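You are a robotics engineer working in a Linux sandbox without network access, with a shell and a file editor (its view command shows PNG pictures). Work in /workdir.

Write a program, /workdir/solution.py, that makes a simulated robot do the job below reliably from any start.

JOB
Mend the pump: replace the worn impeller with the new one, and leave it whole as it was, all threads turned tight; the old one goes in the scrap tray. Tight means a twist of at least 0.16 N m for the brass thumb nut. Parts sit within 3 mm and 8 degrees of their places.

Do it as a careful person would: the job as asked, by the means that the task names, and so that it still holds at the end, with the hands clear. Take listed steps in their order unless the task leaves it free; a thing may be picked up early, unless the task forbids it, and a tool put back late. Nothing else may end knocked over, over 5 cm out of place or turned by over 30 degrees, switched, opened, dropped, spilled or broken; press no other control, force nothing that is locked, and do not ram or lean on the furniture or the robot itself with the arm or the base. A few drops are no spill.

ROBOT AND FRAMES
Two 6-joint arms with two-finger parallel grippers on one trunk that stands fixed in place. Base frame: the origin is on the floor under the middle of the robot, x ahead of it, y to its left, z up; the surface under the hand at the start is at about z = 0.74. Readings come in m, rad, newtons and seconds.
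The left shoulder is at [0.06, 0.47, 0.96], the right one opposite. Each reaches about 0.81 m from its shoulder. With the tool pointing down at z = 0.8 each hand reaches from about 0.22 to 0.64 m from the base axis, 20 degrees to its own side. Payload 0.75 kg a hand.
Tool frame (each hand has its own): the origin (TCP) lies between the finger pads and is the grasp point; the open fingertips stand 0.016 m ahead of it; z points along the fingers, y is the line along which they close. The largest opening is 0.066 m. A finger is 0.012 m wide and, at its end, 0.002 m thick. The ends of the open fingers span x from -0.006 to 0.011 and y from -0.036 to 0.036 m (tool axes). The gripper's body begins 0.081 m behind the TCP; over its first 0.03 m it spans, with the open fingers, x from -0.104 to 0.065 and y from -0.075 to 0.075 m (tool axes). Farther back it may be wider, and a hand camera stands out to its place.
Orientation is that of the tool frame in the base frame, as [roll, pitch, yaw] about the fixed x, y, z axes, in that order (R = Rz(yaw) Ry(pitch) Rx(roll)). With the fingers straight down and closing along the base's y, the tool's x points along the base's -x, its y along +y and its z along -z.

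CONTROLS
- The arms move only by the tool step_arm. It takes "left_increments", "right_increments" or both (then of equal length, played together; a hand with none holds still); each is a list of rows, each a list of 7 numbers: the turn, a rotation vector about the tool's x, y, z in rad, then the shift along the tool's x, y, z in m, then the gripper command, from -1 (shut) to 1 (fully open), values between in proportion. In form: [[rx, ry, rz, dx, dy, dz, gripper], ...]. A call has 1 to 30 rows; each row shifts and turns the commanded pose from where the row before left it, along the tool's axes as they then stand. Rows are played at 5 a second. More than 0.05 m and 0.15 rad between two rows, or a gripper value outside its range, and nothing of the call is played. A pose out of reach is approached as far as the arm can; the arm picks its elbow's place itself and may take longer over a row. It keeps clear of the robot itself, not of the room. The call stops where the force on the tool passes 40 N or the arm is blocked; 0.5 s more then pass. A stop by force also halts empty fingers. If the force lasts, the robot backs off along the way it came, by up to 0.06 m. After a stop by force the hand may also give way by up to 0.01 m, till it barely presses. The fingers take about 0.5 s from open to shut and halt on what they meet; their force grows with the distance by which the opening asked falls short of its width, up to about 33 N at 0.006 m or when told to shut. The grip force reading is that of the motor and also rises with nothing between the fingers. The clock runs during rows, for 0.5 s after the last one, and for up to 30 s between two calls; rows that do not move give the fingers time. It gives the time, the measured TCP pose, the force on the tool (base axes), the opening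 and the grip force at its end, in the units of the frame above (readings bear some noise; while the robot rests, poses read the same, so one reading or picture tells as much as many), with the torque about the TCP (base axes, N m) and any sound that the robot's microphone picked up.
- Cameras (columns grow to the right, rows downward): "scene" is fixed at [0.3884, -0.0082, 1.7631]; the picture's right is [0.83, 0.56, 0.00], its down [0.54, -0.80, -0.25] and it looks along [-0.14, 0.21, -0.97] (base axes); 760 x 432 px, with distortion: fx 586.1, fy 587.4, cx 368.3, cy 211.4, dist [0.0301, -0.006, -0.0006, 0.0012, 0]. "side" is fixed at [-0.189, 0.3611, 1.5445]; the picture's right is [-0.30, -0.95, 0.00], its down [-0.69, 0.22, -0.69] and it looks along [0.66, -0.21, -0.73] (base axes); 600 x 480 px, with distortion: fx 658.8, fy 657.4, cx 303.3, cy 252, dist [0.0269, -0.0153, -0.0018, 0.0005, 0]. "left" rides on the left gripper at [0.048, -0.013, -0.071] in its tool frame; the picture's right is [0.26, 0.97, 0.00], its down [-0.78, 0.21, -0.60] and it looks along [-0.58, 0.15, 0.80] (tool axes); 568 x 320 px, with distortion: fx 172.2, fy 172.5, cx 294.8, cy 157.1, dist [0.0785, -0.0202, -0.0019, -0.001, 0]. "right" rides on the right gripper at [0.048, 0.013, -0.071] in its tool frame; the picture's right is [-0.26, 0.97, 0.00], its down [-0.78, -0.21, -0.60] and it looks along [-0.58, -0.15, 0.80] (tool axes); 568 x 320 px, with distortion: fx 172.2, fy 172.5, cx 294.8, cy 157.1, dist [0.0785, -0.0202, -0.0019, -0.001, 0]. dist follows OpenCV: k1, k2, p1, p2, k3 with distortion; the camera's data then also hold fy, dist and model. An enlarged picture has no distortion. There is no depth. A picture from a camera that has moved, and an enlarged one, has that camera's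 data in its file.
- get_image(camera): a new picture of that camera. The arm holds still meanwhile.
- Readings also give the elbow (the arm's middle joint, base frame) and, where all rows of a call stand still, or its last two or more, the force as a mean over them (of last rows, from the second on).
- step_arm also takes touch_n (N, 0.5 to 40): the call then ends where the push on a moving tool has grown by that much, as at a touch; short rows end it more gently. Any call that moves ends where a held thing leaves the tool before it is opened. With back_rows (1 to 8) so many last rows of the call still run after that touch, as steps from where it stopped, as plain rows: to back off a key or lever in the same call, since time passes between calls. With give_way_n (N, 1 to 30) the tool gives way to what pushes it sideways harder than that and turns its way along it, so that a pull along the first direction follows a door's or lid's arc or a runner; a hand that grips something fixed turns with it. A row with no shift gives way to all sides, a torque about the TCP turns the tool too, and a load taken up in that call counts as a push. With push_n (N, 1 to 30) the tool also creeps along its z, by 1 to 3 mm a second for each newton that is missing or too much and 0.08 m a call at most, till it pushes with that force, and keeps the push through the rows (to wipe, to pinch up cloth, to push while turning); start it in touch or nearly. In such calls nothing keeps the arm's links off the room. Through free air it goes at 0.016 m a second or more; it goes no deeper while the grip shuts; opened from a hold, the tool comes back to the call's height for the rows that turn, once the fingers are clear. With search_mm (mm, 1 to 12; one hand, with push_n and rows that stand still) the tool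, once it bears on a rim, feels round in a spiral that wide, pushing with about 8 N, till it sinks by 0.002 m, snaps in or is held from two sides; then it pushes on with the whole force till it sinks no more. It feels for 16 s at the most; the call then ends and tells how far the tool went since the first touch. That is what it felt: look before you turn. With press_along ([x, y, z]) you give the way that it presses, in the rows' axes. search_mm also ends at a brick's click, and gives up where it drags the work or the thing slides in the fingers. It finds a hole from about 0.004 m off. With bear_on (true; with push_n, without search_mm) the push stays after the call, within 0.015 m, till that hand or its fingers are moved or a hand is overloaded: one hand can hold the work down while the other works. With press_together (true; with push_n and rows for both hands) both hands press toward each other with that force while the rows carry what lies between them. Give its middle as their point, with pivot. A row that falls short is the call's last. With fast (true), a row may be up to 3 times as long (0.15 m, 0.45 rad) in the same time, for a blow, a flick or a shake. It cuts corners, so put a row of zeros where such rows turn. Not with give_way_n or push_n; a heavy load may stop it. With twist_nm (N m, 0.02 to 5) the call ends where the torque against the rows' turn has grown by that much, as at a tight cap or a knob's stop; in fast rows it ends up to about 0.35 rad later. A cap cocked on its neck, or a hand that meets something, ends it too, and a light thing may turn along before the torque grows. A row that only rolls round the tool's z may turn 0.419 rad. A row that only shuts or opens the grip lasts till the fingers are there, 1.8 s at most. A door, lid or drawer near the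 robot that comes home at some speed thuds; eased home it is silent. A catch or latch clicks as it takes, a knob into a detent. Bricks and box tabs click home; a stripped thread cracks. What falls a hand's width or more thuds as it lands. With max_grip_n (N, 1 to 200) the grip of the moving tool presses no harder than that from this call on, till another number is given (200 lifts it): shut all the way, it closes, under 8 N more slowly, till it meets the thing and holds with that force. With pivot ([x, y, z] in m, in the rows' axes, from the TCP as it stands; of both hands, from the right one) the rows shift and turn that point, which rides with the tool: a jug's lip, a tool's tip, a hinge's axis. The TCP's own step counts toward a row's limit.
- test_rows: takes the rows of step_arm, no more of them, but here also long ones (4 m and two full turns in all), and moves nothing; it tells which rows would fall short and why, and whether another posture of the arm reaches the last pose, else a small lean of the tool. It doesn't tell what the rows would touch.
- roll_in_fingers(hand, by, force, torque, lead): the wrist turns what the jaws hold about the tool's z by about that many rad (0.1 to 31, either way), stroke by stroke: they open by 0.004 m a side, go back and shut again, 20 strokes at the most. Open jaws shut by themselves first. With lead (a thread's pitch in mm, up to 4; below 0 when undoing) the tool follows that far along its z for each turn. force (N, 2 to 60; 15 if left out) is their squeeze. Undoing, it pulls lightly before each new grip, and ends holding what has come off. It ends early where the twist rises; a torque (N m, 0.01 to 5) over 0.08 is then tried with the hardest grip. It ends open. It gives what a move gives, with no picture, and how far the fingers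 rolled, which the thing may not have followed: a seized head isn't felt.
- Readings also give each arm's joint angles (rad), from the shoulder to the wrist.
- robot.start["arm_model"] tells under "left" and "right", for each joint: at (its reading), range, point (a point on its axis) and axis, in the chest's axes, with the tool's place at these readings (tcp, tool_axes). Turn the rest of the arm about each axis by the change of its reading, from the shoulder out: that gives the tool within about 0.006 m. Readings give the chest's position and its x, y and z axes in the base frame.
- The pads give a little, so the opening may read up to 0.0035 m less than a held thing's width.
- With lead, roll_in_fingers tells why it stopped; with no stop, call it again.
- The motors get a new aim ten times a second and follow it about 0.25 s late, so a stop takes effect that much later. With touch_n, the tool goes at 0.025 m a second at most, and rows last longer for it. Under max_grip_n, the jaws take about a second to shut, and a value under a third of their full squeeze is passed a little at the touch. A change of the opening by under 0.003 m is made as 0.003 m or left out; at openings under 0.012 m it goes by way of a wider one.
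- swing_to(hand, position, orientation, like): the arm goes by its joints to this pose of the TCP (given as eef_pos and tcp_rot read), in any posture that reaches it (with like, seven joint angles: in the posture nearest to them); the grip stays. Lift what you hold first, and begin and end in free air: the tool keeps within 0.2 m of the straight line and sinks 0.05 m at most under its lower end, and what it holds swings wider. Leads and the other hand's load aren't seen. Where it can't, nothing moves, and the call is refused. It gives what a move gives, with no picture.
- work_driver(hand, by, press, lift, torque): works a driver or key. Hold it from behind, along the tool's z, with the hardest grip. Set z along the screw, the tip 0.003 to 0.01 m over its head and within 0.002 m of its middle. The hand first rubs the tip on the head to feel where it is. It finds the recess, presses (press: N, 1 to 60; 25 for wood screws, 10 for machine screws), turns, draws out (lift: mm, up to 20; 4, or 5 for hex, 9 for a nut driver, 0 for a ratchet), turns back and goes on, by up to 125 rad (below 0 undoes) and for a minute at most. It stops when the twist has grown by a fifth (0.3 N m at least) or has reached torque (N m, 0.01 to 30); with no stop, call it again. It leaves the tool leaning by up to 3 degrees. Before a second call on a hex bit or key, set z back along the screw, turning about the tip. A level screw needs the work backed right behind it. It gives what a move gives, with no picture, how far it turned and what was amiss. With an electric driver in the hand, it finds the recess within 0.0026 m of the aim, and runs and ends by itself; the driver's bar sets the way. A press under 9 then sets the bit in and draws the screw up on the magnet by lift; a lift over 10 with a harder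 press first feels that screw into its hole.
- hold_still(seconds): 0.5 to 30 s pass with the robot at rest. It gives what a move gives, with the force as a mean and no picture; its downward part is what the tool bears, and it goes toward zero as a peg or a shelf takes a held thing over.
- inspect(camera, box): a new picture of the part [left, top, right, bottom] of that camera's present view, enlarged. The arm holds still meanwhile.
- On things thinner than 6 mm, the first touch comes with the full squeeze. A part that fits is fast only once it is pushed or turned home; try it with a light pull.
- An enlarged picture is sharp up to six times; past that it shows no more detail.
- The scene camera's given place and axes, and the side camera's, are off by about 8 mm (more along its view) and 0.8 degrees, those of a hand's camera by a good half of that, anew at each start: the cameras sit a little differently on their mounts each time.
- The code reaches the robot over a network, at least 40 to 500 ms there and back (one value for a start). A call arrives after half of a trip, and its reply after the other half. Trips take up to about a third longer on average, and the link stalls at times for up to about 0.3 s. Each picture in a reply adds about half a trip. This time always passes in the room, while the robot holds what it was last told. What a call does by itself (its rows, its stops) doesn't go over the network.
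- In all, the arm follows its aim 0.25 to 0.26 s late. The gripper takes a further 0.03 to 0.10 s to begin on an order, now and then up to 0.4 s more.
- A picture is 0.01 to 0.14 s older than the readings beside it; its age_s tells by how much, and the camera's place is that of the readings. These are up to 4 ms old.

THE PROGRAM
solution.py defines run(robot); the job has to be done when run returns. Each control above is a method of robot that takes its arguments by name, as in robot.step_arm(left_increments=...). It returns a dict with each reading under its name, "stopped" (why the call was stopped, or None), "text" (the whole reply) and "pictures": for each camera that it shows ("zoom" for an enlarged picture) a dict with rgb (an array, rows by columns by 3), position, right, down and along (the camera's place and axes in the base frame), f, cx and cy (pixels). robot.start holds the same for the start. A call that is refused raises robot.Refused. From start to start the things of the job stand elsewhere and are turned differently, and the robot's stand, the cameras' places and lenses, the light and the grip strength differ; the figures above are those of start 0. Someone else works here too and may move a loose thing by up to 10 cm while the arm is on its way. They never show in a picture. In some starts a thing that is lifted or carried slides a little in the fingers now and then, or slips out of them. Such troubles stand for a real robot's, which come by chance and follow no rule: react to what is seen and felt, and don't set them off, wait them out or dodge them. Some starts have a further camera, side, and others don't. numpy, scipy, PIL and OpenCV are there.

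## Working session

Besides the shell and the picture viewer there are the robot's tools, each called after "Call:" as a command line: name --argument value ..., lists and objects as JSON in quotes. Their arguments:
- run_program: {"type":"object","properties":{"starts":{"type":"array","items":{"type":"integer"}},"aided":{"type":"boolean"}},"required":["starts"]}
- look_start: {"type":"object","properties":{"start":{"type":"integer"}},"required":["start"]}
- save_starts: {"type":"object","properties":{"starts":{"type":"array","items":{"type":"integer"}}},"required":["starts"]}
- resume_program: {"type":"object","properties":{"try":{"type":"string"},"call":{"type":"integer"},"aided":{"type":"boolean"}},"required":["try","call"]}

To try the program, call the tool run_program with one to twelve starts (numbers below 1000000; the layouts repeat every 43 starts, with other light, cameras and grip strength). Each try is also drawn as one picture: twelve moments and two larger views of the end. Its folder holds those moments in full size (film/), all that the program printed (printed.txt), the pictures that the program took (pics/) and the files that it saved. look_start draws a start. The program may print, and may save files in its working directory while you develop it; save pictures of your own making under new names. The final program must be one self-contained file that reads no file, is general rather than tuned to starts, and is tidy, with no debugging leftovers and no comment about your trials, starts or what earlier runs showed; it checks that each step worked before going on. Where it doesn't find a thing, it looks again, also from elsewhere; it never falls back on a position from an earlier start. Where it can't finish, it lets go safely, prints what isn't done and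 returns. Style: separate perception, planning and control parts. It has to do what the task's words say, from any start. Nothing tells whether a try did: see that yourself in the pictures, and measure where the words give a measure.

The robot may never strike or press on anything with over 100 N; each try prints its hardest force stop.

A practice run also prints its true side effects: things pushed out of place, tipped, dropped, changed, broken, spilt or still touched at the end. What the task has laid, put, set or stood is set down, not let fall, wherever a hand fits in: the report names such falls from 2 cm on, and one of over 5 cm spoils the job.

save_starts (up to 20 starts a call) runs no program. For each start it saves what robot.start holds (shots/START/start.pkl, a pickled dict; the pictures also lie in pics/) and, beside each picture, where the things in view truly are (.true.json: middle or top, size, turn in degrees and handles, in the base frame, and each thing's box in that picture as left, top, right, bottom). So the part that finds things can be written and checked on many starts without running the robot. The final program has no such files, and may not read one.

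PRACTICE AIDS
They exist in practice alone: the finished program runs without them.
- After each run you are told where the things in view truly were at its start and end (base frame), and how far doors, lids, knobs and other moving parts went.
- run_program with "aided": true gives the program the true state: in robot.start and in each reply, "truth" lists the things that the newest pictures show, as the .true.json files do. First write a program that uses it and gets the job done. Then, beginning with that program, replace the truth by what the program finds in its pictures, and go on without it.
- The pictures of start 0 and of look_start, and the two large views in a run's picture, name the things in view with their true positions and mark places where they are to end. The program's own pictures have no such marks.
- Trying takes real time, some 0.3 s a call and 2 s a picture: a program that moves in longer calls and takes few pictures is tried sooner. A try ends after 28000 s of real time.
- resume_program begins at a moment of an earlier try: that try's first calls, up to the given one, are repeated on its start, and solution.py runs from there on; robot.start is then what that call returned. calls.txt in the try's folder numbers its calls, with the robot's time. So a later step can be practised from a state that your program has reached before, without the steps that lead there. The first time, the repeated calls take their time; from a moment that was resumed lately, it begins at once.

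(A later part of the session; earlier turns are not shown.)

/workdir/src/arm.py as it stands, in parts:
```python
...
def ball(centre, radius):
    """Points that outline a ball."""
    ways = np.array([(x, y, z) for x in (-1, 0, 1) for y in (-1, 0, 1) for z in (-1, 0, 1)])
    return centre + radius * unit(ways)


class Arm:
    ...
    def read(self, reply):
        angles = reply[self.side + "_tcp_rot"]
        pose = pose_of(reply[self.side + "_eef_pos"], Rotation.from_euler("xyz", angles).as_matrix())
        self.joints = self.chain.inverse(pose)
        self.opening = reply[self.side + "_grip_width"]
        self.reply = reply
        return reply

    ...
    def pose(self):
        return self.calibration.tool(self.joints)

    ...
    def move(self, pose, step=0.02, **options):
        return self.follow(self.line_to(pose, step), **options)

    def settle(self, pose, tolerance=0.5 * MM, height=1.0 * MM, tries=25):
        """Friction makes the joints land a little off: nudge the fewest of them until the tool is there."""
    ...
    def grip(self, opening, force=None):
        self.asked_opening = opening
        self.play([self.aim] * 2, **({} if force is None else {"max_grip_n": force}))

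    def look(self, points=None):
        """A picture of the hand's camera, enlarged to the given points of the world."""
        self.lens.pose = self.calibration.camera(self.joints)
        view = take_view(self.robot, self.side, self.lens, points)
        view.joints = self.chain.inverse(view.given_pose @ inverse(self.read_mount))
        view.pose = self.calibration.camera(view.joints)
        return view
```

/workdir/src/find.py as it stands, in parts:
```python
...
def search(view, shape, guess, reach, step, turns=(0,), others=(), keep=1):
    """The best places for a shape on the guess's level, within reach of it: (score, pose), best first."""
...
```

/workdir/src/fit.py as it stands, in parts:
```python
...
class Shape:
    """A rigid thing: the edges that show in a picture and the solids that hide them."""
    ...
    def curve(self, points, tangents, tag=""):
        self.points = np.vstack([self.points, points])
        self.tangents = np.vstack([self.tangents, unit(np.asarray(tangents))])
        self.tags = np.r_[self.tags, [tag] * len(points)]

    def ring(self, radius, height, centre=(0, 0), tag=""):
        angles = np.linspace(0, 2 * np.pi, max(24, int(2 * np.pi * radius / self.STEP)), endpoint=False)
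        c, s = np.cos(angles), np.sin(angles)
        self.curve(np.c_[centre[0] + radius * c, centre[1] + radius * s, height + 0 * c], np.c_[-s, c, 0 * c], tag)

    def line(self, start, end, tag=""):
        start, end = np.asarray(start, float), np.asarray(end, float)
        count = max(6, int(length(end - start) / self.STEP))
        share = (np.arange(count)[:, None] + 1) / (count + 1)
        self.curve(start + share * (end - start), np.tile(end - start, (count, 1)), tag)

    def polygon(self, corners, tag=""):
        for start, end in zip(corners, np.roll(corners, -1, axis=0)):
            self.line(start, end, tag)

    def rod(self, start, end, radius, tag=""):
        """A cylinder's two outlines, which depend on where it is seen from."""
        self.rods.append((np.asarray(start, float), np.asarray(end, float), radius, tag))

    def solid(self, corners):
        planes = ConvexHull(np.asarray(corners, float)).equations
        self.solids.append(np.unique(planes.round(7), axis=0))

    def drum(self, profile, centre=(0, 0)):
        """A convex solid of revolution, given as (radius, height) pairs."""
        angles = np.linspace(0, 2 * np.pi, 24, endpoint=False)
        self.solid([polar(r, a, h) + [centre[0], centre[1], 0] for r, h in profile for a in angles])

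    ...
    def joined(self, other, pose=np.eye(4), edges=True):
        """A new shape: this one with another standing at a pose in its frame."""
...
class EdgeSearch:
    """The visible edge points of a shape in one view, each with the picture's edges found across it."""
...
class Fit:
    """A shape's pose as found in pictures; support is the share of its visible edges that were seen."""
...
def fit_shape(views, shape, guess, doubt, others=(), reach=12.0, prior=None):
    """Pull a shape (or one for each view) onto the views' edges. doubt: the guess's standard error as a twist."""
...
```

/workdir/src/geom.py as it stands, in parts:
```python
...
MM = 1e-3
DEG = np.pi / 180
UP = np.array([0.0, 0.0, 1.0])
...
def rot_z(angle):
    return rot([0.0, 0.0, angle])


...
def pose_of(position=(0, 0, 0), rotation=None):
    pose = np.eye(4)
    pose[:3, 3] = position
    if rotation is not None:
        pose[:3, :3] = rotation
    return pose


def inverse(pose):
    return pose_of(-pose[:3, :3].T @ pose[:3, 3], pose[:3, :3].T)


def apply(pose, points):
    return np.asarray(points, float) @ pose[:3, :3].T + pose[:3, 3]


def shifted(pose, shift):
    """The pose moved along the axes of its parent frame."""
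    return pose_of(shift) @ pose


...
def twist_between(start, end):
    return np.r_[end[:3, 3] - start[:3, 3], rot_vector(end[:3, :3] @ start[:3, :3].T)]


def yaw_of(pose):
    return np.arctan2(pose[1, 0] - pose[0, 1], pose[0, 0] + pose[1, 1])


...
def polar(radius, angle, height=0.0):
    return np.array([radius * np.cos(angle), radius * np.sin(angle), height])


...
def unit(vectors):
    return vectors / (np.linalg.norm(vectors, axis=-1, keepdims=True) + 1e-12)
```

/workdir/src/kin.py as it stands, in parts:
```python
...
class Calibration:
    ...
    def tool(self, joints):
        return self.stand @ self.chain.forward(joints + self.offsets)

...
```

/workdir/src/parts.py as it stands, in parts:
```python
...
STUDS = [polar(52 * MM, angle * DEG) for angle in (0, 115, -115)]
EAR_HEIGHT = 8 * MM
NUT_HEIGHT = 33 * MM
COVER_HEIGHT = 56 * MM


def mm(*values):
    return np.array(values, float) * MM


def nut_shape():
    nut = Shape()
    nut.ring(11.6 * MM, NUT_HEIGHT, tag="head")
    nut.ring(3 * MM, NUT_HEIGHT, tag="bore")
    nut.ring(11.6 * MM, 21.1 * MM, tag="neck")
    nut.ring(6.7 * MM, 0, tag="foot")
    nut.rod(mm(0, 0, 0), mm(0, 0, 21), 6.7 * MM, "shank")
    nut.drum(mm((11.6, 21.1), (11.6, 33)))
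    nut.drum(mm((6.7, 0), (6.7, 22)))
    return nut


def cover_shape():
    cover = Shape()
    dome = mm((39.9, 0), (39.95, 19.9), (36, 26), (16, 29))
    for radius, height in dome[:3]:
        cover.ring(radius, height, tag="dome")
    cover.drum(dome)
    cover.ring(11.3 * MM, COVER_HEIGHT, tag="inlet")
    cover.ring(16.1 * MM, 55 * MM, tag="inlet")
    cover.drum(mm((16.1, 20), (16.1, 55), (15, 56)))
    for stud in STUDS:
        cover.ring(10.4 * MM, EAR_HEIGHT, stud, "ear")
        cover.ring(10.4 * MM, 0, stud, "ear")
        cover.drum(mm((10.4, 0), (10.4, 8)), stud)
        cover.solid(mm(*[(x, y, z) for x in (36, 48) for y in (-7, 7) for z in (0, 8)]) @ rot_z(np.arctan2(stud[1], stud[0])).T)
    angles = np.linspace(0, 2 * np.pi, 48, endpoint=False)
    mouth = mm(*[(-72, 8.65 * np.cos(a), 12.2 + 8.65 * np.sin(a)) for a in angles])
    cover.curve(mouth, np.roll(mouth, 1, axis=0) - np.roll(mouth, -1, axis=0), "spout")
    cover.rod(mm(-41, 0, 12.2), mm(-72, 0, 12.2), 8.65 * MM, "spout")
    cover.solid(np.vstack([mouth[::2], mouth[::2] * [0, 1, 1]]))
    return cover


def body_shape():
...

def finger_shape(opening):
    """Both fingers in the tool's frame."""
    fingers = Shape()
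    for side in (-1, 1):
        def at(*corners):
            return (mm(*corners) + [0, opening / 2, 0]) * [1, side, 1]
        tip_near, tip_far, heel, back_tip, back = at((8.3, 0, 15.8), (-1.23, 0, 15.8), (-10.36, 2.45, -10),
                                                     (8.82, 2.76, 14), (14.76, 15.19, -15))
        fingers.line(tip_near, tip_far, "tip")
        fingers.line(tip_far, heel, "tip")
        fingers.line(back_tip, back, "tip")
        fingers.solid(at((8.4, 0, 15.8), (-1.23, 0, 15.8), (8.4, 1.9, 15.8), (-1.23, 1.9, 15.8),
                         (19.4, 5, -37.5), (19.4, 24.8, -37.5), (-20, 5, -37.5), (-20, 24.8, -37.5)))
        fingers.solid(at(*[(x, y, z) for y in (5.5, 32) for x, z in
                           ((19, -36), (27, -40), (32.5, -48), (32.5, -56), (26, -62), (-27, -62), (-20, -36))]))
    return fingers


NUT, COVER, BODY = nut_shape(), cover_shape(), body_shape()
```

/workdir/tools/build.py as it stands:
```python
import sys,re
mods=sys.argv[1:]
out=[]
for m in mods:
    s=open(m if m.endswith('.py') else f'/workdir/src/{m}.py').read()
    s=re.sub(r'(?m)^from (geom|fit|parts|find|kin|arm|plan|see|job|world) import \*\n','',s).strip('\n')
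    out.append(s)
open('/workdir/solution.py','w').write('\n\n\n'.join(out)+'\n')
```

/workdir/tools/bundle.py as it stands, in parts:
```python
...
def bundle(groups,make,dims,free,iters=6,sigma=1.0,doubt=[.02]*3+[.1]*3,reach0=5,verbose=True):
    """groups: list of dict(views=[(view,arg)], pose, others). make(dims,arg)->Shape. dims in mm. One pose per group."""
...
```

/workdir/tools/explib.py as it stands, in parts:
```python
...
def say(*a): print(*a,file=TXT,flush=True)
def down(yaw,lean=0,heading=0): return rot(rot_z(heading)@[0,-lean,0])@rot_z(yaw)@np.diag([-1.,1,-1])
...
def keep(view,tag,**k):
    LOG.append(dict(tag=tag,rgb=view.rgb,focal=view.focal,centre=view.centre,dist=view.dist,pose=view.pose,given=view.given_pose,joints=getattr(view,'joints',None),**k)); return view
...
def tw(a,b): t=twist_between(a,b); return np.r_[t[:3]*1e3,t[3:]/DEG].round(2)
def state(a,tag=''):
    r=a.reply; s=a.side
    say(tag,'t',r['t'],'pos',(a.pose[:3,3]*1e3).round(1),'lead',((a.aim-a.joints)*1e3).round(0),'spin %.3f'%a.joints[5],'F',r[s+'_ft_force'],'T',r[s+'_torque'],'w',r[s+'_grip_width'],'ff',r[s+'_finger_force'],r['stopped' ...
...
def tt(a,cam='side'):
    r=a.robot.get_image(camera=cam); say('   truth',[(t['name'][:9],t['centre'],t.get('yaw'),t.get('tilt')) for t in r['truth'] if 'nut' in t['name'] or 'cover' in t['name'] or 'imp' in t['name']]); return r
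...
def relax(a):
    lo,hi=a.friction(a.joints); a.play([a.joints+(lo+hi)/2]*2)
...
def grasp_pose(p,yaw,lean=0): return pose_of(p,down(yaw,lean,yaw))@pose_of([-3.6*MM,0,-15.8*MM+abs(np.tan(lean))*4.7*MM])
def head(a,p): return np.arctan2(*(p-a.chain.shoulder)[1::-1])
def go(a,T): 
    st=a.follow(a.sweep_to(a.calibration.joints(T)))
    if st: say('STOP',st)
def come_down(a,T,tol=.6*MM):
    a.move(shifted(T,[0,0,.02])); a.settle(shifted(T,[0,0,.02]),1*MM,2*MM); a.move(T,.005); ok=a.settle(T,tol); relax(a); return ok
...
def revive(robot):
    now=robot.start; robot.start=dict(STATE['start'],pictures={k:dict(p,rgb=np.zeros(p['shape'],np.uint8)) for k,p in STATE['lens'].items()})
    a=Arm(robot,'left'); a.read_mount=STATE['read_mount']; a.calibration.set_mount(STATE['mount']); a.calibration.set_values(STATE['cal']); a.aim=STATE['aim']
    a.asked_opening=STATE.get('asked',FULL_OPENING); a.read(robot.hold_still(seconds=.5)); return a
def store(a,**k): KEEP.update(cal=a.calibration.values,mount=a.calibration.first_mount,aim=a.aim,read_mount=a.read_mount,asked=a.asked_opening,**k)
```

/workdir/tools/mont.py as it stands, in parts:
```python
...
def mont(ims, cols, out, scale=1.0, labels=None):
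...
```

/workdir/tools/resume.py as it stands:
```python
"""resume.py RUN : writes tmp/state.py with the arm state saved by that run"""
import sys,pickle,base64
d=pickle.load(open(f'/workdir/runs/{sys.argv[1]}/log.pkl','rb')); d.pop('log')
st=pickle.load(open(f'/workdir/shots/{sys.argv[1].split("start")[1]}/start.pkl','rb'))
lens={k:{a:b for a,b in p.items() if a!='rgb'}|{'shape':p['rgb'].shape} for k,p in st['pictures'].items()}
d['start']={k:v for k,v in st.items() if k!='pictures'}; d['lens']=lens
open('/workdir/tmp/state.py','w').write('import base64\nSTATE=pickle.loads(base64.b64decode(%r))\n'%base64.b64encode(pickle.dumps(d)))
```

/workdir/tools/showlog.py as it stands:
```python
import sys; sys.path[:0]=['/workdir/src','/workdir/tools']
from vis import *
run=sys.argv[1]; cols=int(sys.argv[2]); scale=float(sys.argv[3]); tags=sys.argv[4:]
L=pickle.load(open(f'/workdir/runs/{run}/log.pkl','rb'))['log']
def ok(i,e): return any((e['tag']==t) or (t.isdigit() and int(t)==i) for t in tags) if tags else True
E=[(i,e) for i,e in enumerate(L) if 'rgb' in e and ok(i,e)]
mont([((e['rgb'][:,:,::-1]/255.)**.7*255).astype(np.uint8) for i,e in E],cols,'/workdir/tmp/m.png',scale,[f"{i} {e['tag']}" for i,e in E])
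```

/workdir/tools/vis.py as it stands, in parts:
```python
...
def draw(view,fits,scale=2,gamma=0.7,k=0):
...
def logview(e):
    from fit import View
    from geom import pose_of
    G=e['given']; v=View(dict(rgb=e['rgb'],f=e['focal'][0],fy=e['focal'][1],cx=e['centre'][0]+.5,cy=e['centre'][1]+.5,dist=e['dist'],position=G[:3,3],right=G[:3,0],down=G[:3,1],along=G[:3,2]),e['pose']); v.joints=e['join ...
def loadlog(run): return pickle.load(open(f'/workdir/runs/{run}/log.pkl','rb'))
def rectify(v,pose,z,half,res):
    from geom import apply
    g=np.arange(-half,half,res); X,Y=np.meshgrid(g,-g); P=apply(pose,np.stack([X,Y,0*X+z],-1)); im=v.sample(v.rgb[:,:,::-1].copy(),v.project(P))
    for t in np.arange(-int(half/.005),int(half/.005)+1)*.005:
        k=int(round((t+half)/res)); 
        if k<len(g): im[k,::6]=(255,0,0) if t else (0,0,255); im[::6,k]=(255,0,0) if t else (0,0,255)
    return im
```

View /workdir/tmp/a.png

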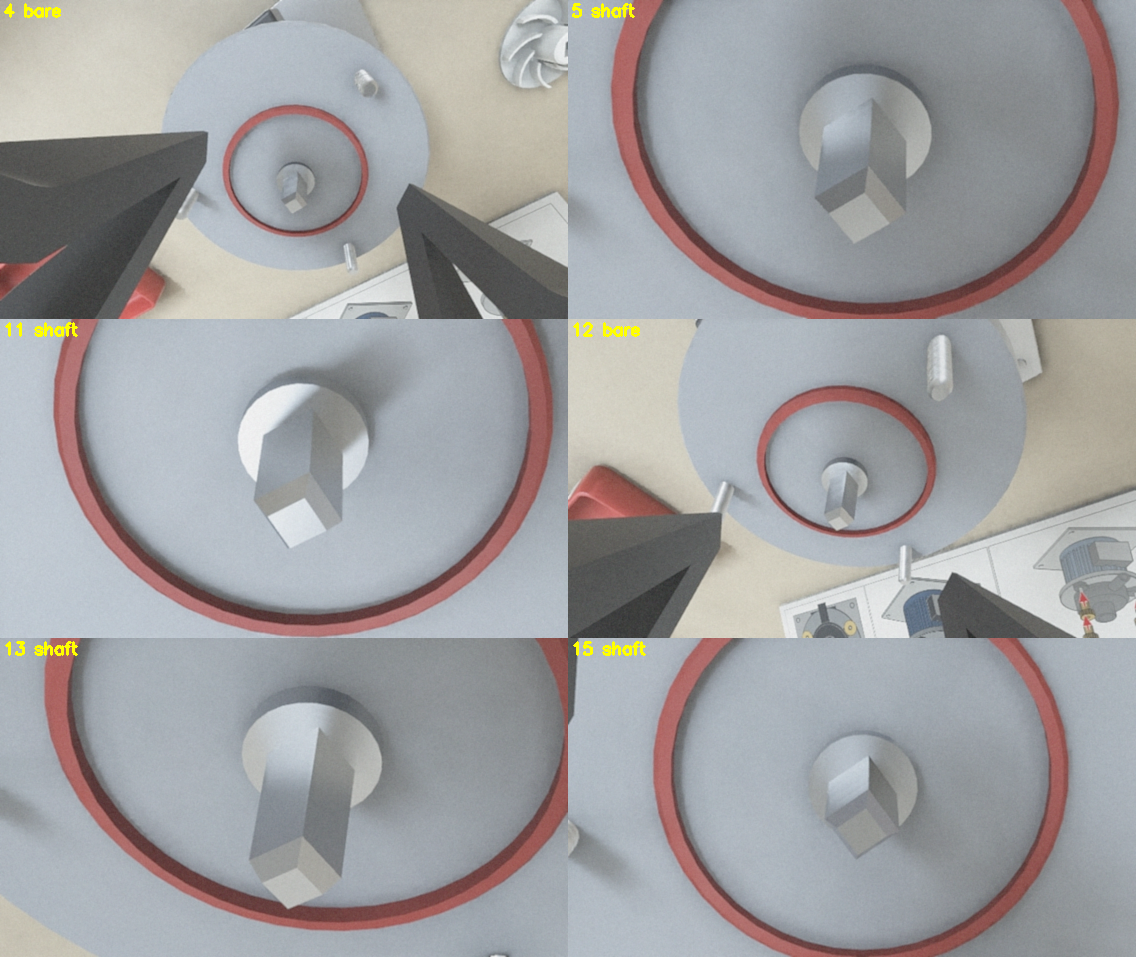

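View /workdir/tmp/m.png

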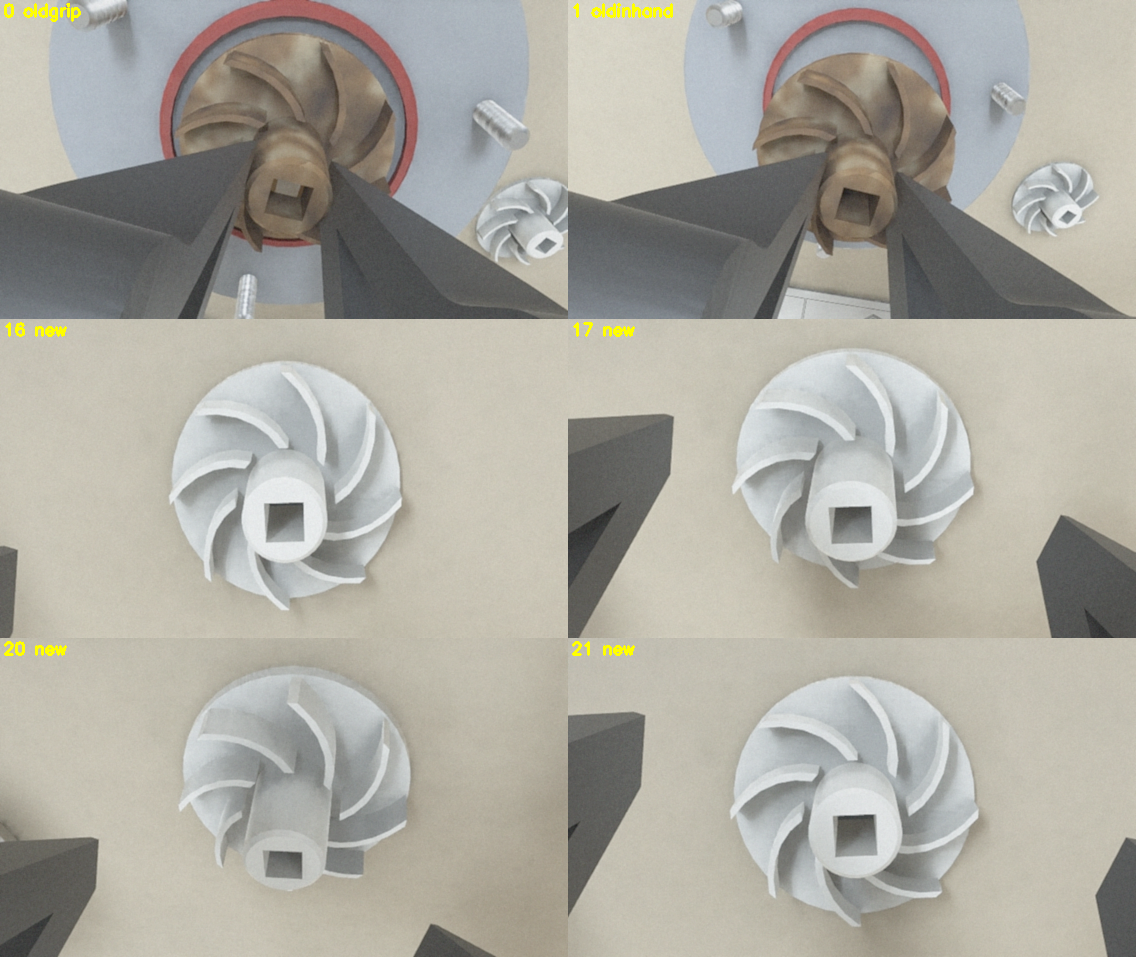

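```bash
cd /workdir && cat > tmp/g8.py <<'E'
import sys; sys.path.insert(0,'/workdir/tools')
from bundle import *
from parts import *
np.set_printoptions(precision=2)
def sq(h,z): return np.array([[h,h,z],[-h,h,z],[-h,-h,z],[h,-h,z]])
def make(d,arg):
    d={k:v*MM for k,v in d.items()}; S=Shape()
    S.ring(62.9*MM,-1.1*MM); S.ring(62.9*MM,-10.2*MM); S.drum(mm((62,0),(62.9,-1.1),(62.9,-10.2)))
    S.ring(d['oo'],0); S.ring(d['oo'],d['oz']);S.ring(d['oi'],d['oz']); S.ring(d['oi'],0)
    for a in np.linspace(0,2*np.pi,16,endpoint=False): S.solid([polar(r,b,z) for r in (d['oi']+.4*MM,d['oo']) for b in (a,a+np.pi/8) for z in (0,d['oz'])])
    S.ring(d['cr'],d['cz']); S.ring(d['cr'],0); S.drum([(d['cr'],0),(d['cr'],d['cz'])])
    R=rot_z(d['yaw']*1e3*DEG).T
    A,B,C=sq(d['s'],d['cz'])@R,sq(d['s'],d['sz'])@R,sq(d['t'],d['tz'])@R
    for P in (A,B,C): S.polygon(P)
    for a,b,c in zip(A,B,C): S.line(a,b); S.line(b,c)
    S.solid(np.vstack([A,B,C]))
    for st in STUDS:
        S.rod(st,st+[0,0,d['uz']],d['ur']); S.ring(d['ur2'],d['uz2'],st); S.ring(d['ur'],0,st); S.drum([(d['ur'],0),(d['ur'],d['uz']),(d['ur2'],d['uz2'])],st)
    return S
dims=dict(oo=33.5,oi=31,oz=2,cr=8,cz=3,s=4,sz=22,t=2.5,tz=25,yaw=0,ur=3,uz=22,ur2=2.4,uz2=23)
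L=loadlog('016_start7')['log']; pump=pose_of([.379,.1,.844])
G=[]
for i in range(4,16,2):
    vs=[logview(L[i]),logview(L[i+1])]
    G.append(dict(views=[(v,0) for v in vs],pose=pump,others=[(finger_shape(L[i]['w']),L[i]['tool'],1.5*MM)],doubt=[.002]*3+[.01]*3))
dims=bundle(G,make,dims,list(dims),reach0=10,iters=8)
dims=bundle(G,make,dims,list(dims),reach0=3,iters=6)
for g in G: print(twist_between(pump,g['pose'])*[1e3,1e3,1e3,57,57,57])
S=make(dims,0)
mont([draw(v,[Fit(g['pose'],None,[EdgeSearch(v,S,g['pose'],g['others'],4)])],1.3) for g in (G[0],G[4]) for v,_ in g['views']],2,'tmp/a.png')
E
python tmp/g8.py
```

```text
rms 0.718 support 0.619 oo=34.65(0.01), oi=31.21(0.01), oz=0.67(0.02), cr=9.07(0.01), cz=2.34(0.03), s=4.03(0.01), sz=20.12(0.04), t=2.65(0.01), tz=23.17(0.03), yaw=-0.06(0.11), ur=2.95(0.01), uz=22.00(3.00), ur2=2.14(3.00), uz2=21.30(3.00)
rms 0.729 support 0.619 oo=34.67(0.01), oi=31.19(0.01), oz=0.61(0.02), cr=9.07(0.01), cz=2.27(0.03), s=4.03(0.01), sz=20.05(0.03), t=2.65(0.01), tz=23.10(0.03), yaw=-0.04(0.11), ur=2.96(0.01), uz=22.00(3.00), ur2=2.14(3.00), uz2=21.30(3.00)
[0.03 0.06 0.95 0.18 0.39 0.03]
[ 0.58  0.5   0.78 -0.29  0.28 -0.07]
[ 0.14  0.87  0.71 -0.16 -0.16 -0.04]
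[-0.35  0.1   0.78  0.25 -0.08 -0.  ]
[0.24 0.88 0.81 0.47 0.39 0.18]
[ 0.23 -0.55  0.85  0.08  0.3  -0.09]
```

View /workdir/tmp/a.png

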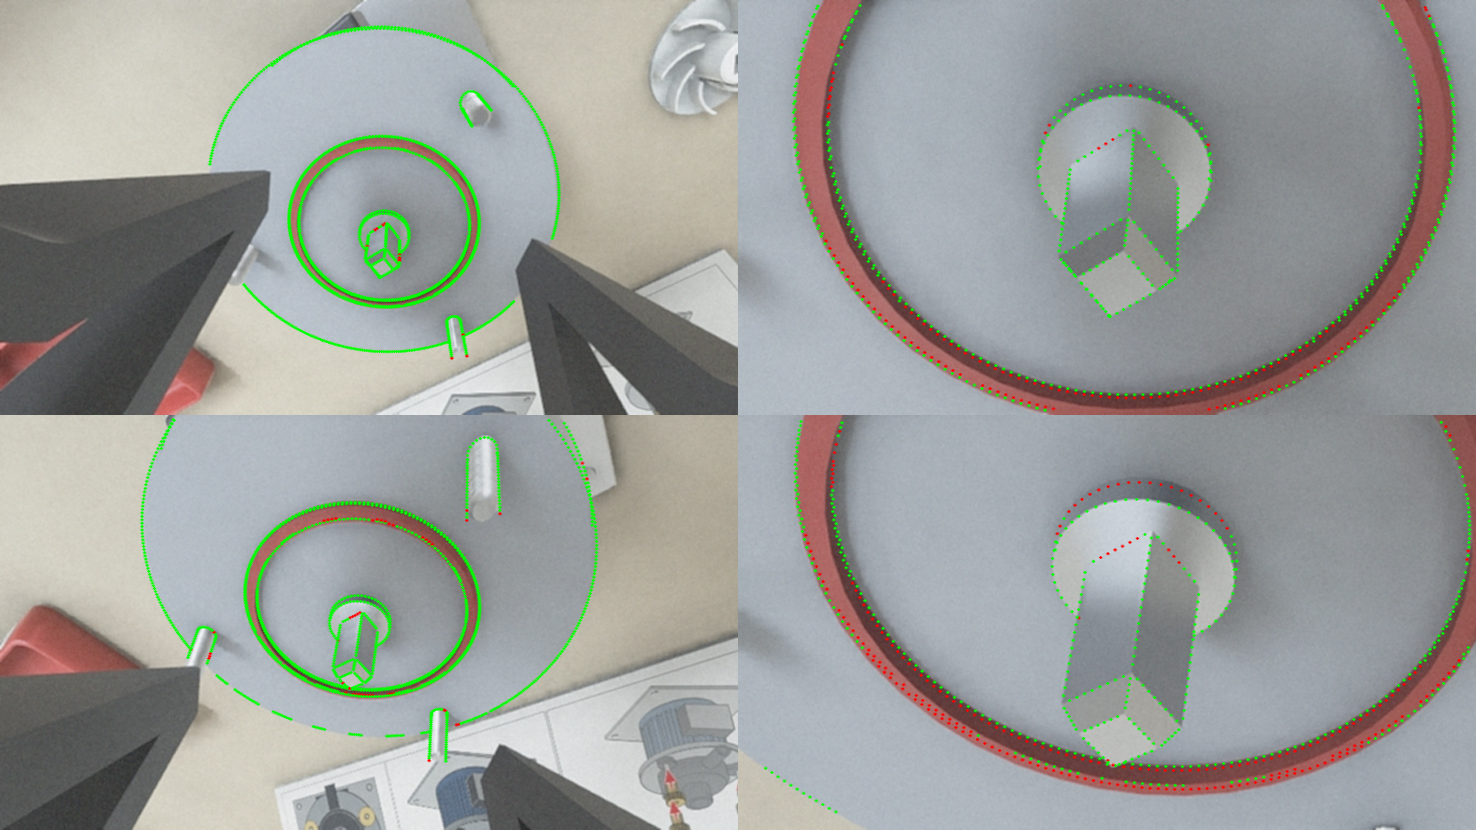

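```bash
cd /workdir && python - <<'E'
s=open('tmp/g8.py').read()
s=s.replace("S.rod(st,st+[0,0,d['uz']],d['ur']); S.ring(d['ur2'],d['uz2'],st); S.ring(d['ur'],0,st); S.drum([(d['ur'],0),(d['ur'],d['uz']),(d['ur2'],d['uz2'])],st)","S.rod(st,st+[0,0,.018],d['ur']); S.ring(d['ur2'],d['uz2'],st); S.ring(d['ur'],0,st); S.drum([(d['ur']-.3*MM,0),(d['ur']-.3*MM,.018)],st)")
s=s.replace("dims=dict(oo=33.5,oi=31,oz=2,cr=8,cz=3,s=4,sz=22,t=2.5,tz=25,yaw=0,ur=3,uz=22,ur2=2.4,uz2=23)","dims=dict(oo=34.5,oi=31,oz=2.2,cr=9,cz=3,s=4,sz=21,t=2.65,tz=24,yaw=0,ur=3,ur2=2.8,uz2=21)")
s=s.replace("dims=bundle(G,make,dims,list(dims),reach0=10,iters=8)","dims=bundle(G,make,dims,['uz2'],reach0=8,iters=6)\ndims=bundle(G,make,dims,list(dims),reach0=3,iters=6)")
open('tmp/g8.py','w').write(s)
E
python tmp/g8.py
cat > tmp/g9.py <<'E'
import sys; sys.path.insert(0,'/workdir/tools')
from bundle import *
from parts import *
from scipy.interpolate import CubicSpline
np.set_printoptions(precision=2)
def sq(h,z): return np.array([[h,h,z],[-h,h,z],[-h,-h,z],[h,-h,z]])
def make(d,arg):
    d={k:v*MM for k,v in d.items()}; S=Shape()
    S.ring(d['r'],0); S.ring(d['r'],d['z']); S.drum([(d['r'],0),(d['r'],d['z'])])
    S.ring(d['hr'],d['hz']); S.ring(d['hr2'],d['hz2']); S.rod([0,0,.012],[0,0,.026],d['hr']); S.drum([(d['hr'],0),(d['hr'],d['hz']),(d['hr2'],d['hz2'])])
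    S.polygon(sq(d['s'],d['hz2']))
    r=np.linspace(d['r0'],d['r1'],20); u=np.linspace(0,1,20); ang=(d['a0']+d['a1']*u+d['a2']*u*(1-u)*4)*1e3*DEG*2
    for k in range(8):
        c=np.array([polar(a,b+k*np.pi/4,d['vz']+d['vs']*w) for a,b,w in zip(r,ang,u)]); t=unit(np.gradient(c,axis=0)); n=np.cross(UP,t)
        for s in (-1,1): S.curve(c+s*d['vt']*n,t)
    return S
dims=dict(r=28,z=3,hr=9.6,hz=26.5,hr2=9,hz2=28,s=4.3,r0=11,r1=26.8,a0=65,a1=23.5,a2=0,vz=12,vs=0,vt=.9)
L=loadlog('016_start7')['log']; P=pose_of([.43,.262,.74],rot_z(-12*DEG))
G=[dict(views=[(logview(L[i]),0)],pose=P,doubt=[.001]*3+[.01]*3) for i in range(16,22)]
dims=bundle(G,make,dims,['a0'],reach0=10,iters=6)
dims=bundle(G,make,dims,['a0','a1','a2','vz','s'],reach0=6,iters=6)
dims=bundle(G,make,dims,[k for k in dims if k not in('hz2','r0','r1')],reach0=3,iters=8)
for g in G: print(twist_between(P,g['pose'])*[1e3,1e3,1e3,57,57,57])
S=make(dims,0)
mont([draw(v,[Fit(g['pose'],None,[EdgeSearch(v,S,g['pose'],(),4)])],2)[:,280:900] for g in (G[0],G[4]) for v,_ in g['views']],2,'tmp/b.png')
E
python tmp/g9.py; python tools/showlog.py 015_start7 2 1.0 15 16 9 10
```

```text
rms 0.781 support 0.548 uz2=19.20(0.07)
rms 0.617 support 0.646 oo=34.55(0.01), oi=31.28(0.01), oz=1.20(0.02), cr=9.06(0.01), cz=2.53(0.03), s=4.02(0.01), sz=20.38(0.03), t=2.65(0.01), tz=23.43(0.03), yaw=-0.10(0.11), ur=2.96(0.01), ur2=2.60(0.03), uz2=18.86(0.07)
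rms 0.598 support 0.651 oo=34.54(0.01), oi=31.29(0.01), oz=1.24(0.02), cr=9.06(0.01), cz=2.54(0.03), s=4.02(0.01), sz=20.39(0.03), t=2.65(0.01), tz=23.44(0.03), yaw=-0.09(0.11), ur=2.95(0.01), ur2=2.12(0.03), uz2=19.38(0.06)
[0.   0.07 0.74 0.11 0.3  0.14]
[ 0.56  0.48  0.56 -0.21  0.18 -0.07]
[ 0.16  0.82  0.49 -0.14 -0.14  0.04]
[-0.33  0.15  0.56  0.23 -0.07  0.01]
[0.24 0.87 0.62 0.17 0.06 0.17]
[ 0.17 -0.51  0.71  0.05  0.34 -0.09]
rms 0.789 support 0.569 a0=65.31(0.11)
rms 0.639 support 0.644 a0=66.14(0.12), a1=21.81(0.06), a2=0.02(0.05), vz=11.89(0.03), s=4.26(0.02)
rms 0.555 support 0.676 r=28.53(0.04), z=2.30(0.06), hr=9.73(0.02), hz=26.71(0.05), hr2=8.77(0.02), s=4.33(0.02), a0=65.82(0.12), a1=21.52(0.06), a2=0.06(0.05), vz=11.58(0.05), vs=-0.04(0.07), vt=0.83(0.01)
[ 1.59 -0.58 -1.94 -0.01  0.09  0.2 ]
[ 1.88 -0.13 -0.68 -0.06  0.02  0.24]
[ 1.89  0.91 -0.6  -0.01 -0.11  0.32]
[ 1.03 -0.83 -0.57  0.07 -0.05  0.2 ]
[ 2.38  1.45  0.07  0.19 -0.05  0.34]
[ 1.67 -0.3  -1.44 -0.01  0.06  0.18]
```

View /workdir/tmp/b.png

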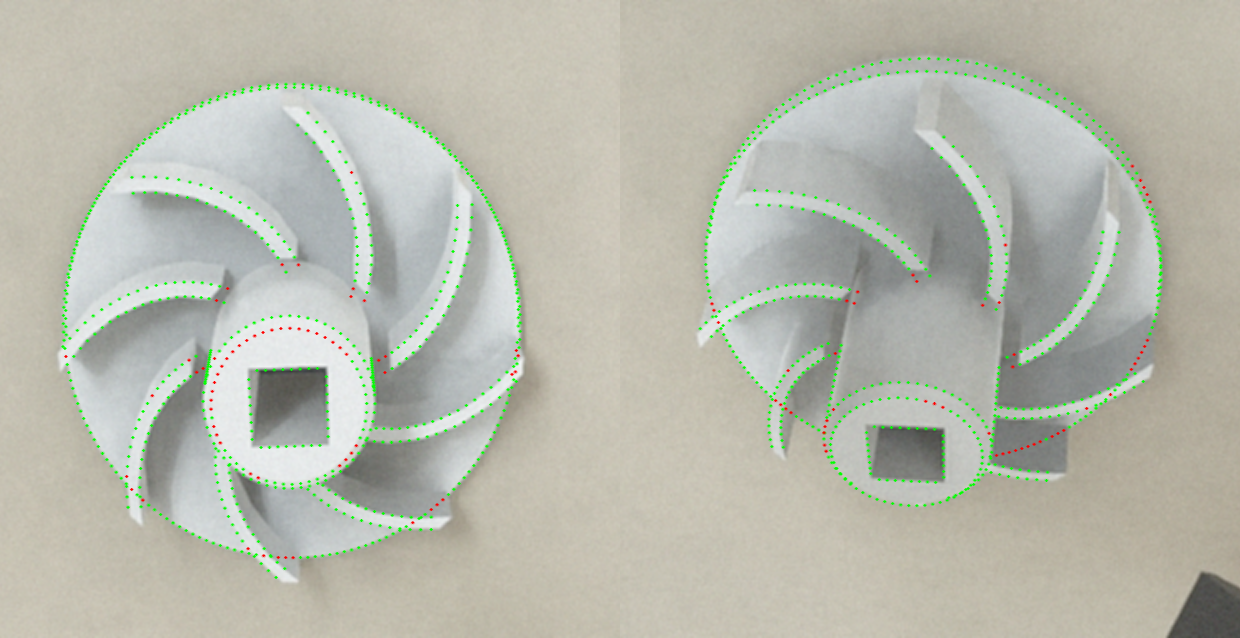

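View /workdir/tmp/m.png

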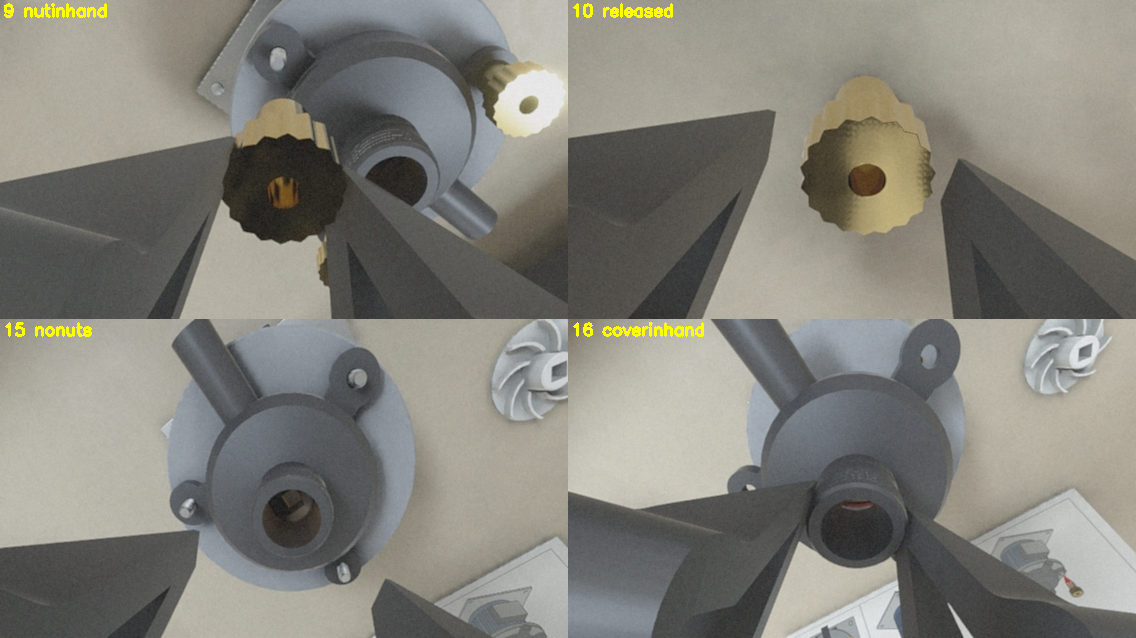

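```bash
cd /workdir && sed -i "s/dims=bundle(G,make,dims,\[k for k in dims if k not in('hz2','r0','r1')\],reach0=3,iters=8)/dims['r0']=12.3;dims['r1']=27.3;dims['a0']+=1.8;dims['a1']-=1.1\ndims=bundle(G,make,dims,[k for k in dims if k not in('hz2','r0','r1','r')],reach0=3,iters=12)/; s/doubt=\[.001\]\*3/doubt=[.003]*3/" tmp/g9.py && python tmp/g9.py | tail -7
cat > tmp/g10.py <<'E'
import sys; sys.path.insert(0,'/workdir/tools')
from bundle import *
from parts import *
def make(d,arg):
    d={k:v*MM for k,v in d.items()}; S=COVER.joined(Shape())
    for st in STUDS:
        S.ring(d['hr'],EAR_HEIGHT,st)
        if arg: S.ring(d['ur'],d['uz'],st)
    return S
L=loadlog('015_start7')['log']; pump=pose_of([.379,.1,.844])
G=[dict(views=[(logview(L[16]),0)],pose=L[16]['fit'],others=[(finger_shape(L[16]['w']),L[16]['tool'],1.5*MM)])]
print(bundle(G,make,dict(hr=4,ur=2.5,uz=20),['hr'],reach0=3))
v=logview(L[16]); mont([rectify(v,G[0]['pose']@pose_of(STUDS[1]),.008,.012,.00005),rectify(logview(L[15]),pump@pose_of(STUDS[1]),.008,.012,.00005),rectify(logview(L[15]),pump@pose_of(STUDS[1]),.020,.012,.00005)],3,'tmp/a.png')
E
python tmp/g10.py
```

```text
rms 0.552 support 0.683 z=2.57(0.05), hr=9.52(0.01), hz=26.68(0.05), hr2=8.60(0.02), s=4.24(0.02), a0=67.98(0.11), a1=20.77(0.05), a2=0.01(0.04), vz=11.78(0.05), vs=-0.12(0.06), vt=0.80(0.01)
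[ 0.55 -0.26  1.67 -0.04 -0.05  0.22]
[ 0.85  0.2   1.38 -0.09 -0.13  0.25]
[ 0.93  0.5   1.44  0.06 -0.27  0.34]
[ 0.45  0.04  1.47 -0.07 -0.11  0.2 ]
[ 1.08  1.91  1.51  0.11 -0.25  0.27]
[ 0.87 -0.09  1.36 -0.02 -0.05  0.18]
rms 0.569 support 0.669 hr=3.57(0.08)
{'hr': np.float64(3.567062592274342), 'ur': 2.5, 'uz': 20}
```

View /workdir/tmp/a.png

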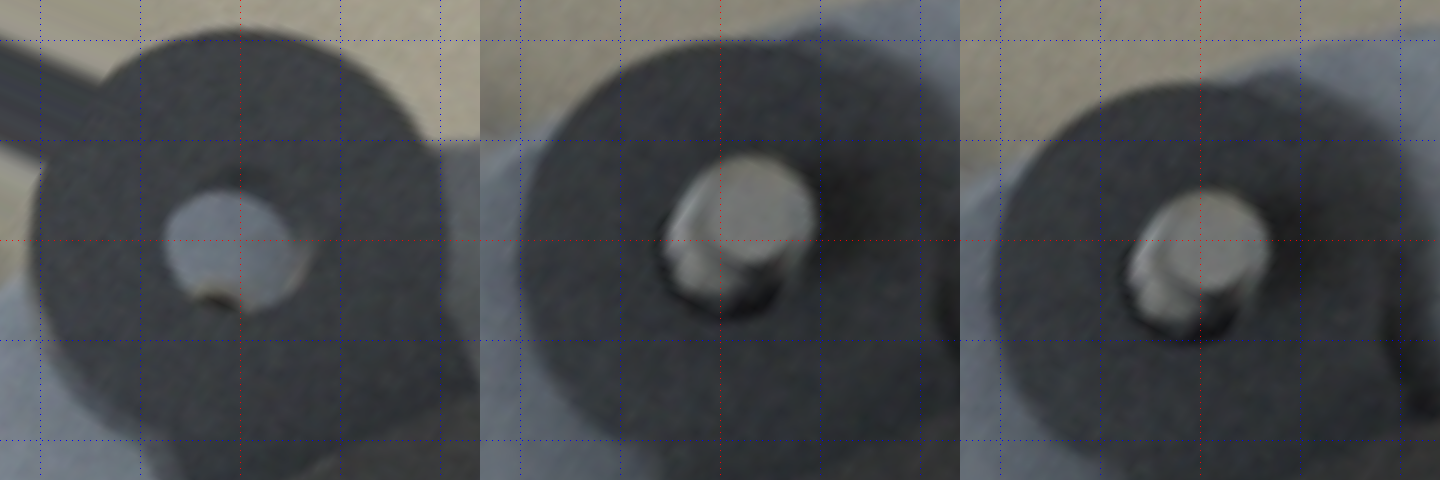

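```bash
cd /workdir && python - <<'E'
s=open('src/parts.py').read()
s=s.replace('''COVER_HEIGHT = 56 * MM
''','''COVER_HEIGHT = 56 * MM
IMPELLER_HEIGHT = 28 * MM
SHOULDER_HEIGHT = 3 * MM
SHAFT_HEIGHT = 24 * MM
STUD_HEIGHT = 20 * MM
''')
s=s.replace('''def nut_shape():''','''def square(half, height):
    return mm((half, half, height), (-half, half, height), (-half, -half, height), (half, -half, height))


def nut_shape():''')
s=s.replace('''        cover.ring(10.4 * MM, 0, stud, "ear")
''','''        cover.ring(10.4 * MM, 0, stud, "ear")
''')
s=s.replace('''def finger_shape(opening):''','''def impeller_shape():
    impeller = Shape()
    impeller.ring(28 * MM, 0, tag="disc")
    impeller.ring(28 * MM, 2.6 * MM, tag="disc")
    impeller.drum(mm((28, 0), (28, 2.6)))
    impeller.ring(9.5 * MM, 26.7 * MM, tag="hub")
    impeller.ring(8.6 * MM, IMPELLER_HEIGHT, tag="hub")
    impeller.rod(mm(0, 0, 12), mm(0, 0, 26), 9.5 * MM, "hub")
    impeller.drum(mm((9.5, 0), (9.5, 26.7), (8.6, 28)))
    impeller.polygon(square(4.25, 28), "bore")
    for vane in range(8):
        middle = np.array([polar((12.3 + 15 * share) * MM, (45 * vane + 0.8 + 41.5 * share) * DEG, 11.75 * MM)
                           for share in np.linspace(0, 1, 16)])
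        along = unit(np.gradient(middle, axis=0))
        for side in (-1, 1):
            impeller.curve(middle + side * 0.8 * MM * np.cross(UP, along), along, "vane")
    return impeller


def seat_shape():
    """What the cover hides of the flange: the O-ring and the studs."""
    seat = Shape()
    seat.ring(34.5 * MM, 1.2 * MM, tag="ring")
    seat.ring(31.2 * MM, 1.8 * MM, tag="ring")
    for stud in STUDS:
        seat.rod(stud, stud + mm(0, 0, 19), 3 * MM, "stud")
        seat.ring(2.6 * MM, STUD_HEIGHT, stud, "stud")
        seat.drum(mm((2.9, 0), (2.9, 19), (2.5, 19.9)), stud)
    return seat


def shaft_shape():
    shaft = Shape()
    shaft.ring(9.05 * MM, SHOULDER_HEIGHT, tag="shoulder")
    shaft.drum(mm((9.05, 0), (9.05, 3)))
    foot, neck, tip = square(4, 3), square(4, 21), square(2.65, 24)
    shaft.polygon(neck, "shaft")
    shaft.polygon(tip, "shaft")
    for corners in zip(foot, neck, tip):
        shaft.line(*corners[:2], "shaft")
        shaft.line(*corners[1:], "shaft")
    shaft.solid(np.vstack([foot, neck, tip]))
    return shaft


def finger_shape(opening):''')
s=s.replace("NUT, COVER, BODY = nut_shape(), cover_shape(), body_shape()","NUT, COVER, IMPELLER = nut_shape(), cover_shape(), impeller_shape()\nBODY, SEAT, SHAFT = body_shape(), seat_shape(), shaft_shape()")
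open('src/parts.py','w').write(s)
E
cat > tmp/ins.py <<'E'
def look_fit(a,shape,guess,doubt,others=(),r=.04,c=(0,0,.015),reach=16,tag='fit',turns=None):
    v=a.look(ball(apply(guess,c),r)); T=a.calibration.tool(v.joints); oth=[(finger_shape(a.opening),T,1*MM)]+list(others)
    if turns is not None: sc,guess=search(v,shape,guess,.008,.0015,turns,oth)[0]
    f=fit_shape([v],shape,guess,doubt,oth,reach=reach); keep(v,tag,fit=f.pose,tool=T,w=a.opening)
    say(tag,'support',round(f.support,2),f.count,tw(guess,f.pose),'sd',(np.sqrt(np.diag(np.linalg.inv(f.information)))*[1e3,1e3,1e3,57,57,57]).round(2)); return f,T
LEVEL=[3*MM]*3+[.5*DEG,.5*DEG,5*DEG]
def pick(a,shape,P,tip,opening,yaw,r=.04,turns=None):
    p=P[:3,3]; T=grasp_pose(p+[0,0,tip],yaw); go(a,pose_of([*T[:2,3],.98],T[:3,:3])); a.grip(.066); a.move(shifted(T,[0,0,.05]))
    f,_=look_fit(a,shape,P,LEVEL,r=r,turns=turns,tag='top'); P=f.pose; a.grip(opening)
    T=grasp_pose(P[:3,3]+[0,0,tip],yaw); come_down(a,T); f,_=look_fit(a,shape,P,LEVEL,r=r,tag='pre'); say('  grasp miss',tw(grasp_pose(f.pose[:3,3]+[0,0,tip],yaw),a.pose))
    a.grip(0,60); state(a,'gripped'); G=inverse(a.pose)@f.pose; G[1,3]=0
    a.move(shifted(a.pose,[0,0,.03]),.01); f,T=look_fit(a,shape,a.pose@G,[2*MM]*3+[3*DEG]*3,r=r,tag='held'); G=inverse(T)@f.pose; say('  G',tw(pose_of(rotation=np.diag([-1.,1,-1])),G))
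    a.move(pose_of([*a.pose[:2,3],.98],a.pose[:3,:3])); return G
def align(a,shape,G,base,pump,goal,r,tol=.4*MM):
    """goal: part pose in pump frame"""
    for i in range(3):
        a.settle(pump@goal@inverse(G),tol,.8*MM); relax(a)
        f,T=look_fit(a,shape,a.pose@G,[1*MM]*3+[2*DEG]*3,r=r,tag='held',reach=8); G=inverse(T)@f.pose
        g,T=look_fit(a,base,pump,[1*MM]*3+[.3*DEG]*3,[(shape,a.pose@G,1*MM)],r=.07,c=(0,0,0),tag='base',reach=8); pump=g.pose
        e=tw(pump@goal,T@G); say('  align',e)
        if np.hypot(*e[:2])<.45 and np.abs(e[3:]).max()<.8: break
    return G,pump
def sink(a,G,pump,goal,z0,z1,step=.002):
    for z in np.arange(z0-step,z1-.0041,-step):
        a.move(shifted(pump@goal,[0,0,z-goal[2,3]])@inverse(G),free=False); e=tw(pump@goal,a.pose@G); F=a.reply['left_ft_force']
        say('  sink aim %.1f'%(z*1e3),'z %.1f'%((inverse(pump)@a.pose@G)[2,3]*1e3),e[[0,1,3,4,5]],F,a.reply['left_torque'],a.opening,a.reply['stopped'] or '')
        if F[2]>14: break
E
cat > tmp/e9.py <<'E'
def main(robot):
    a=revive(robot); pump=pose_of([.379,.1,.844]); c=pump[:3,3]; h=head(a,c)
    n=pose_of([.43,.262,.74]); y=head(a,n[:3,3])
    G=pick(a,IMPELLER,n,.017,.028,y,turns=np.arange(0,90,5)*DEG)
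    k=np.round((yaw_of(pose_of(rotation=down(h))@G))/(np.pi/2)); goal=pose_of([0,0,.026],rot_z(k*np.pi/2))
    go(a,shifted(pump@goal@inverse(G),[0,0,.09])); a.move(shifted(pump@goal@inverse(G),[0,0,.015]))
    G,pump1=align(a,IMPELLER,G,BODY.joined(SEAT).joined(SHAFT),pump,goal,.04)
    sink(a,G,pump1,goal,.026,.003); look_fit(a,IMPELLER,a.pose@G,[1*MM]*3+[2*DEG]*3,tag='in')
    relax(a); a.grip(.03); a.move(shifted(a.pose,[0,0,.03]),.01); a.grip(.066); f,T=look_fit(a,IMPELLER,shifted(pump@goal,[0,0,-.023]),LEVEL,tag='after'); tt(a)
    a.move(shifted(a.pose,[0,0,.08]))
    n=pose_of([.398,.414,.74],rot_z(41*DEG)); y=h+41*DEG
    G=pick(a,COVER,n,.040,.044,y,r=.07)
    goal=pose_of([0,0,.022])
    go(a,shifted(pump@goal@inverse(G),[0,0,.07])); a.move(shifted(pump@goal@inverse(G),[0,0,.015]))
    G,pump1=align(a,COVER,G,BODY.joined(SEAT),pump,goal,.07)
    sink(a,G,pump1,goal,.022,.000); look_fit(a,COVER,a.pose@G,[1*MM]*3+[2*DEG]*3,tag='in',r=.07)
    relax(a); a.grip(.044); a.move(shifted(a.pose,[0,0,.03]),.01); a.grip(.066); f,T=look_fit(a,COVER,pump,LEVEL,tag='after',r=.07); tt(a)
    a.move(shifted(a.pose,[0,0,.03]))
    store(a)
E
python tools/resume.py 016_start7 && python tools/build.py geom fit parts find kin arm tools/explib.py tmp/state.py tmp/ins.py tmp/e9.py
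```

```text
(no output)
```

Call:
resume_program --try "016_start7" --call 423 --aided true

```text
start 7: the program ran to its end; ended at 1196 s after 190 calls; force stops 0; side effects: none; picture: runs/017_start7/film.png
truly, at the start (base frame, m): new impeller middle [0.43, 0.262, 0.754], turned -102.0 degrees; black pump cover middle [0.374, 0.1, 0.872], turned -90.0 degrees; brass thumb nut middle [0.431, 0.1, 0.868], turned -90.0 degrees; brass thumb nut middle [0.357, 0.147, 0.868], turned -90.0 degrees; brass thumb nut middle [0.357, 0.053, 0.868], turned -90.0 degrees; worn impeller middle [0.379, 0.1, 0.861], turned -90.0 degrees; pump scrap top [0.389, -0.2, 0.744], turned -90.0 degrees; scrap tray middle [0.389, -0.2, 0.757], turned -90.0 degrees
truly, at the end (base frame, m): new impeller middle [0.379, 0.1, 0.861], turned -91.0 degrees; black pump cover middle [0.375, 0.1, 0.872], turned -90.0 degrees; brass thumb nut middle [0.269, 0.277, 0.756], turned 160.0 degrees; brass thumb nut middle [0.271, 0.339, 0.756], turned 171.0 degrees; brass thumb nut middle [0.271, 0.397, 0.756], turned -176.0 degrees; worn impeller middle [0.522, 0.399, 0.754], turned -99.0 degrees; pump scrap top [0.389, -0.2, 0.744], turned -90.0 degrees; spa pump leaflet middle [0.664, 0.044, 0.873], turned -87.0 degrees; scrap tray middle [0.389, -0.2, 0.757], turned -90.0 degrees
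```

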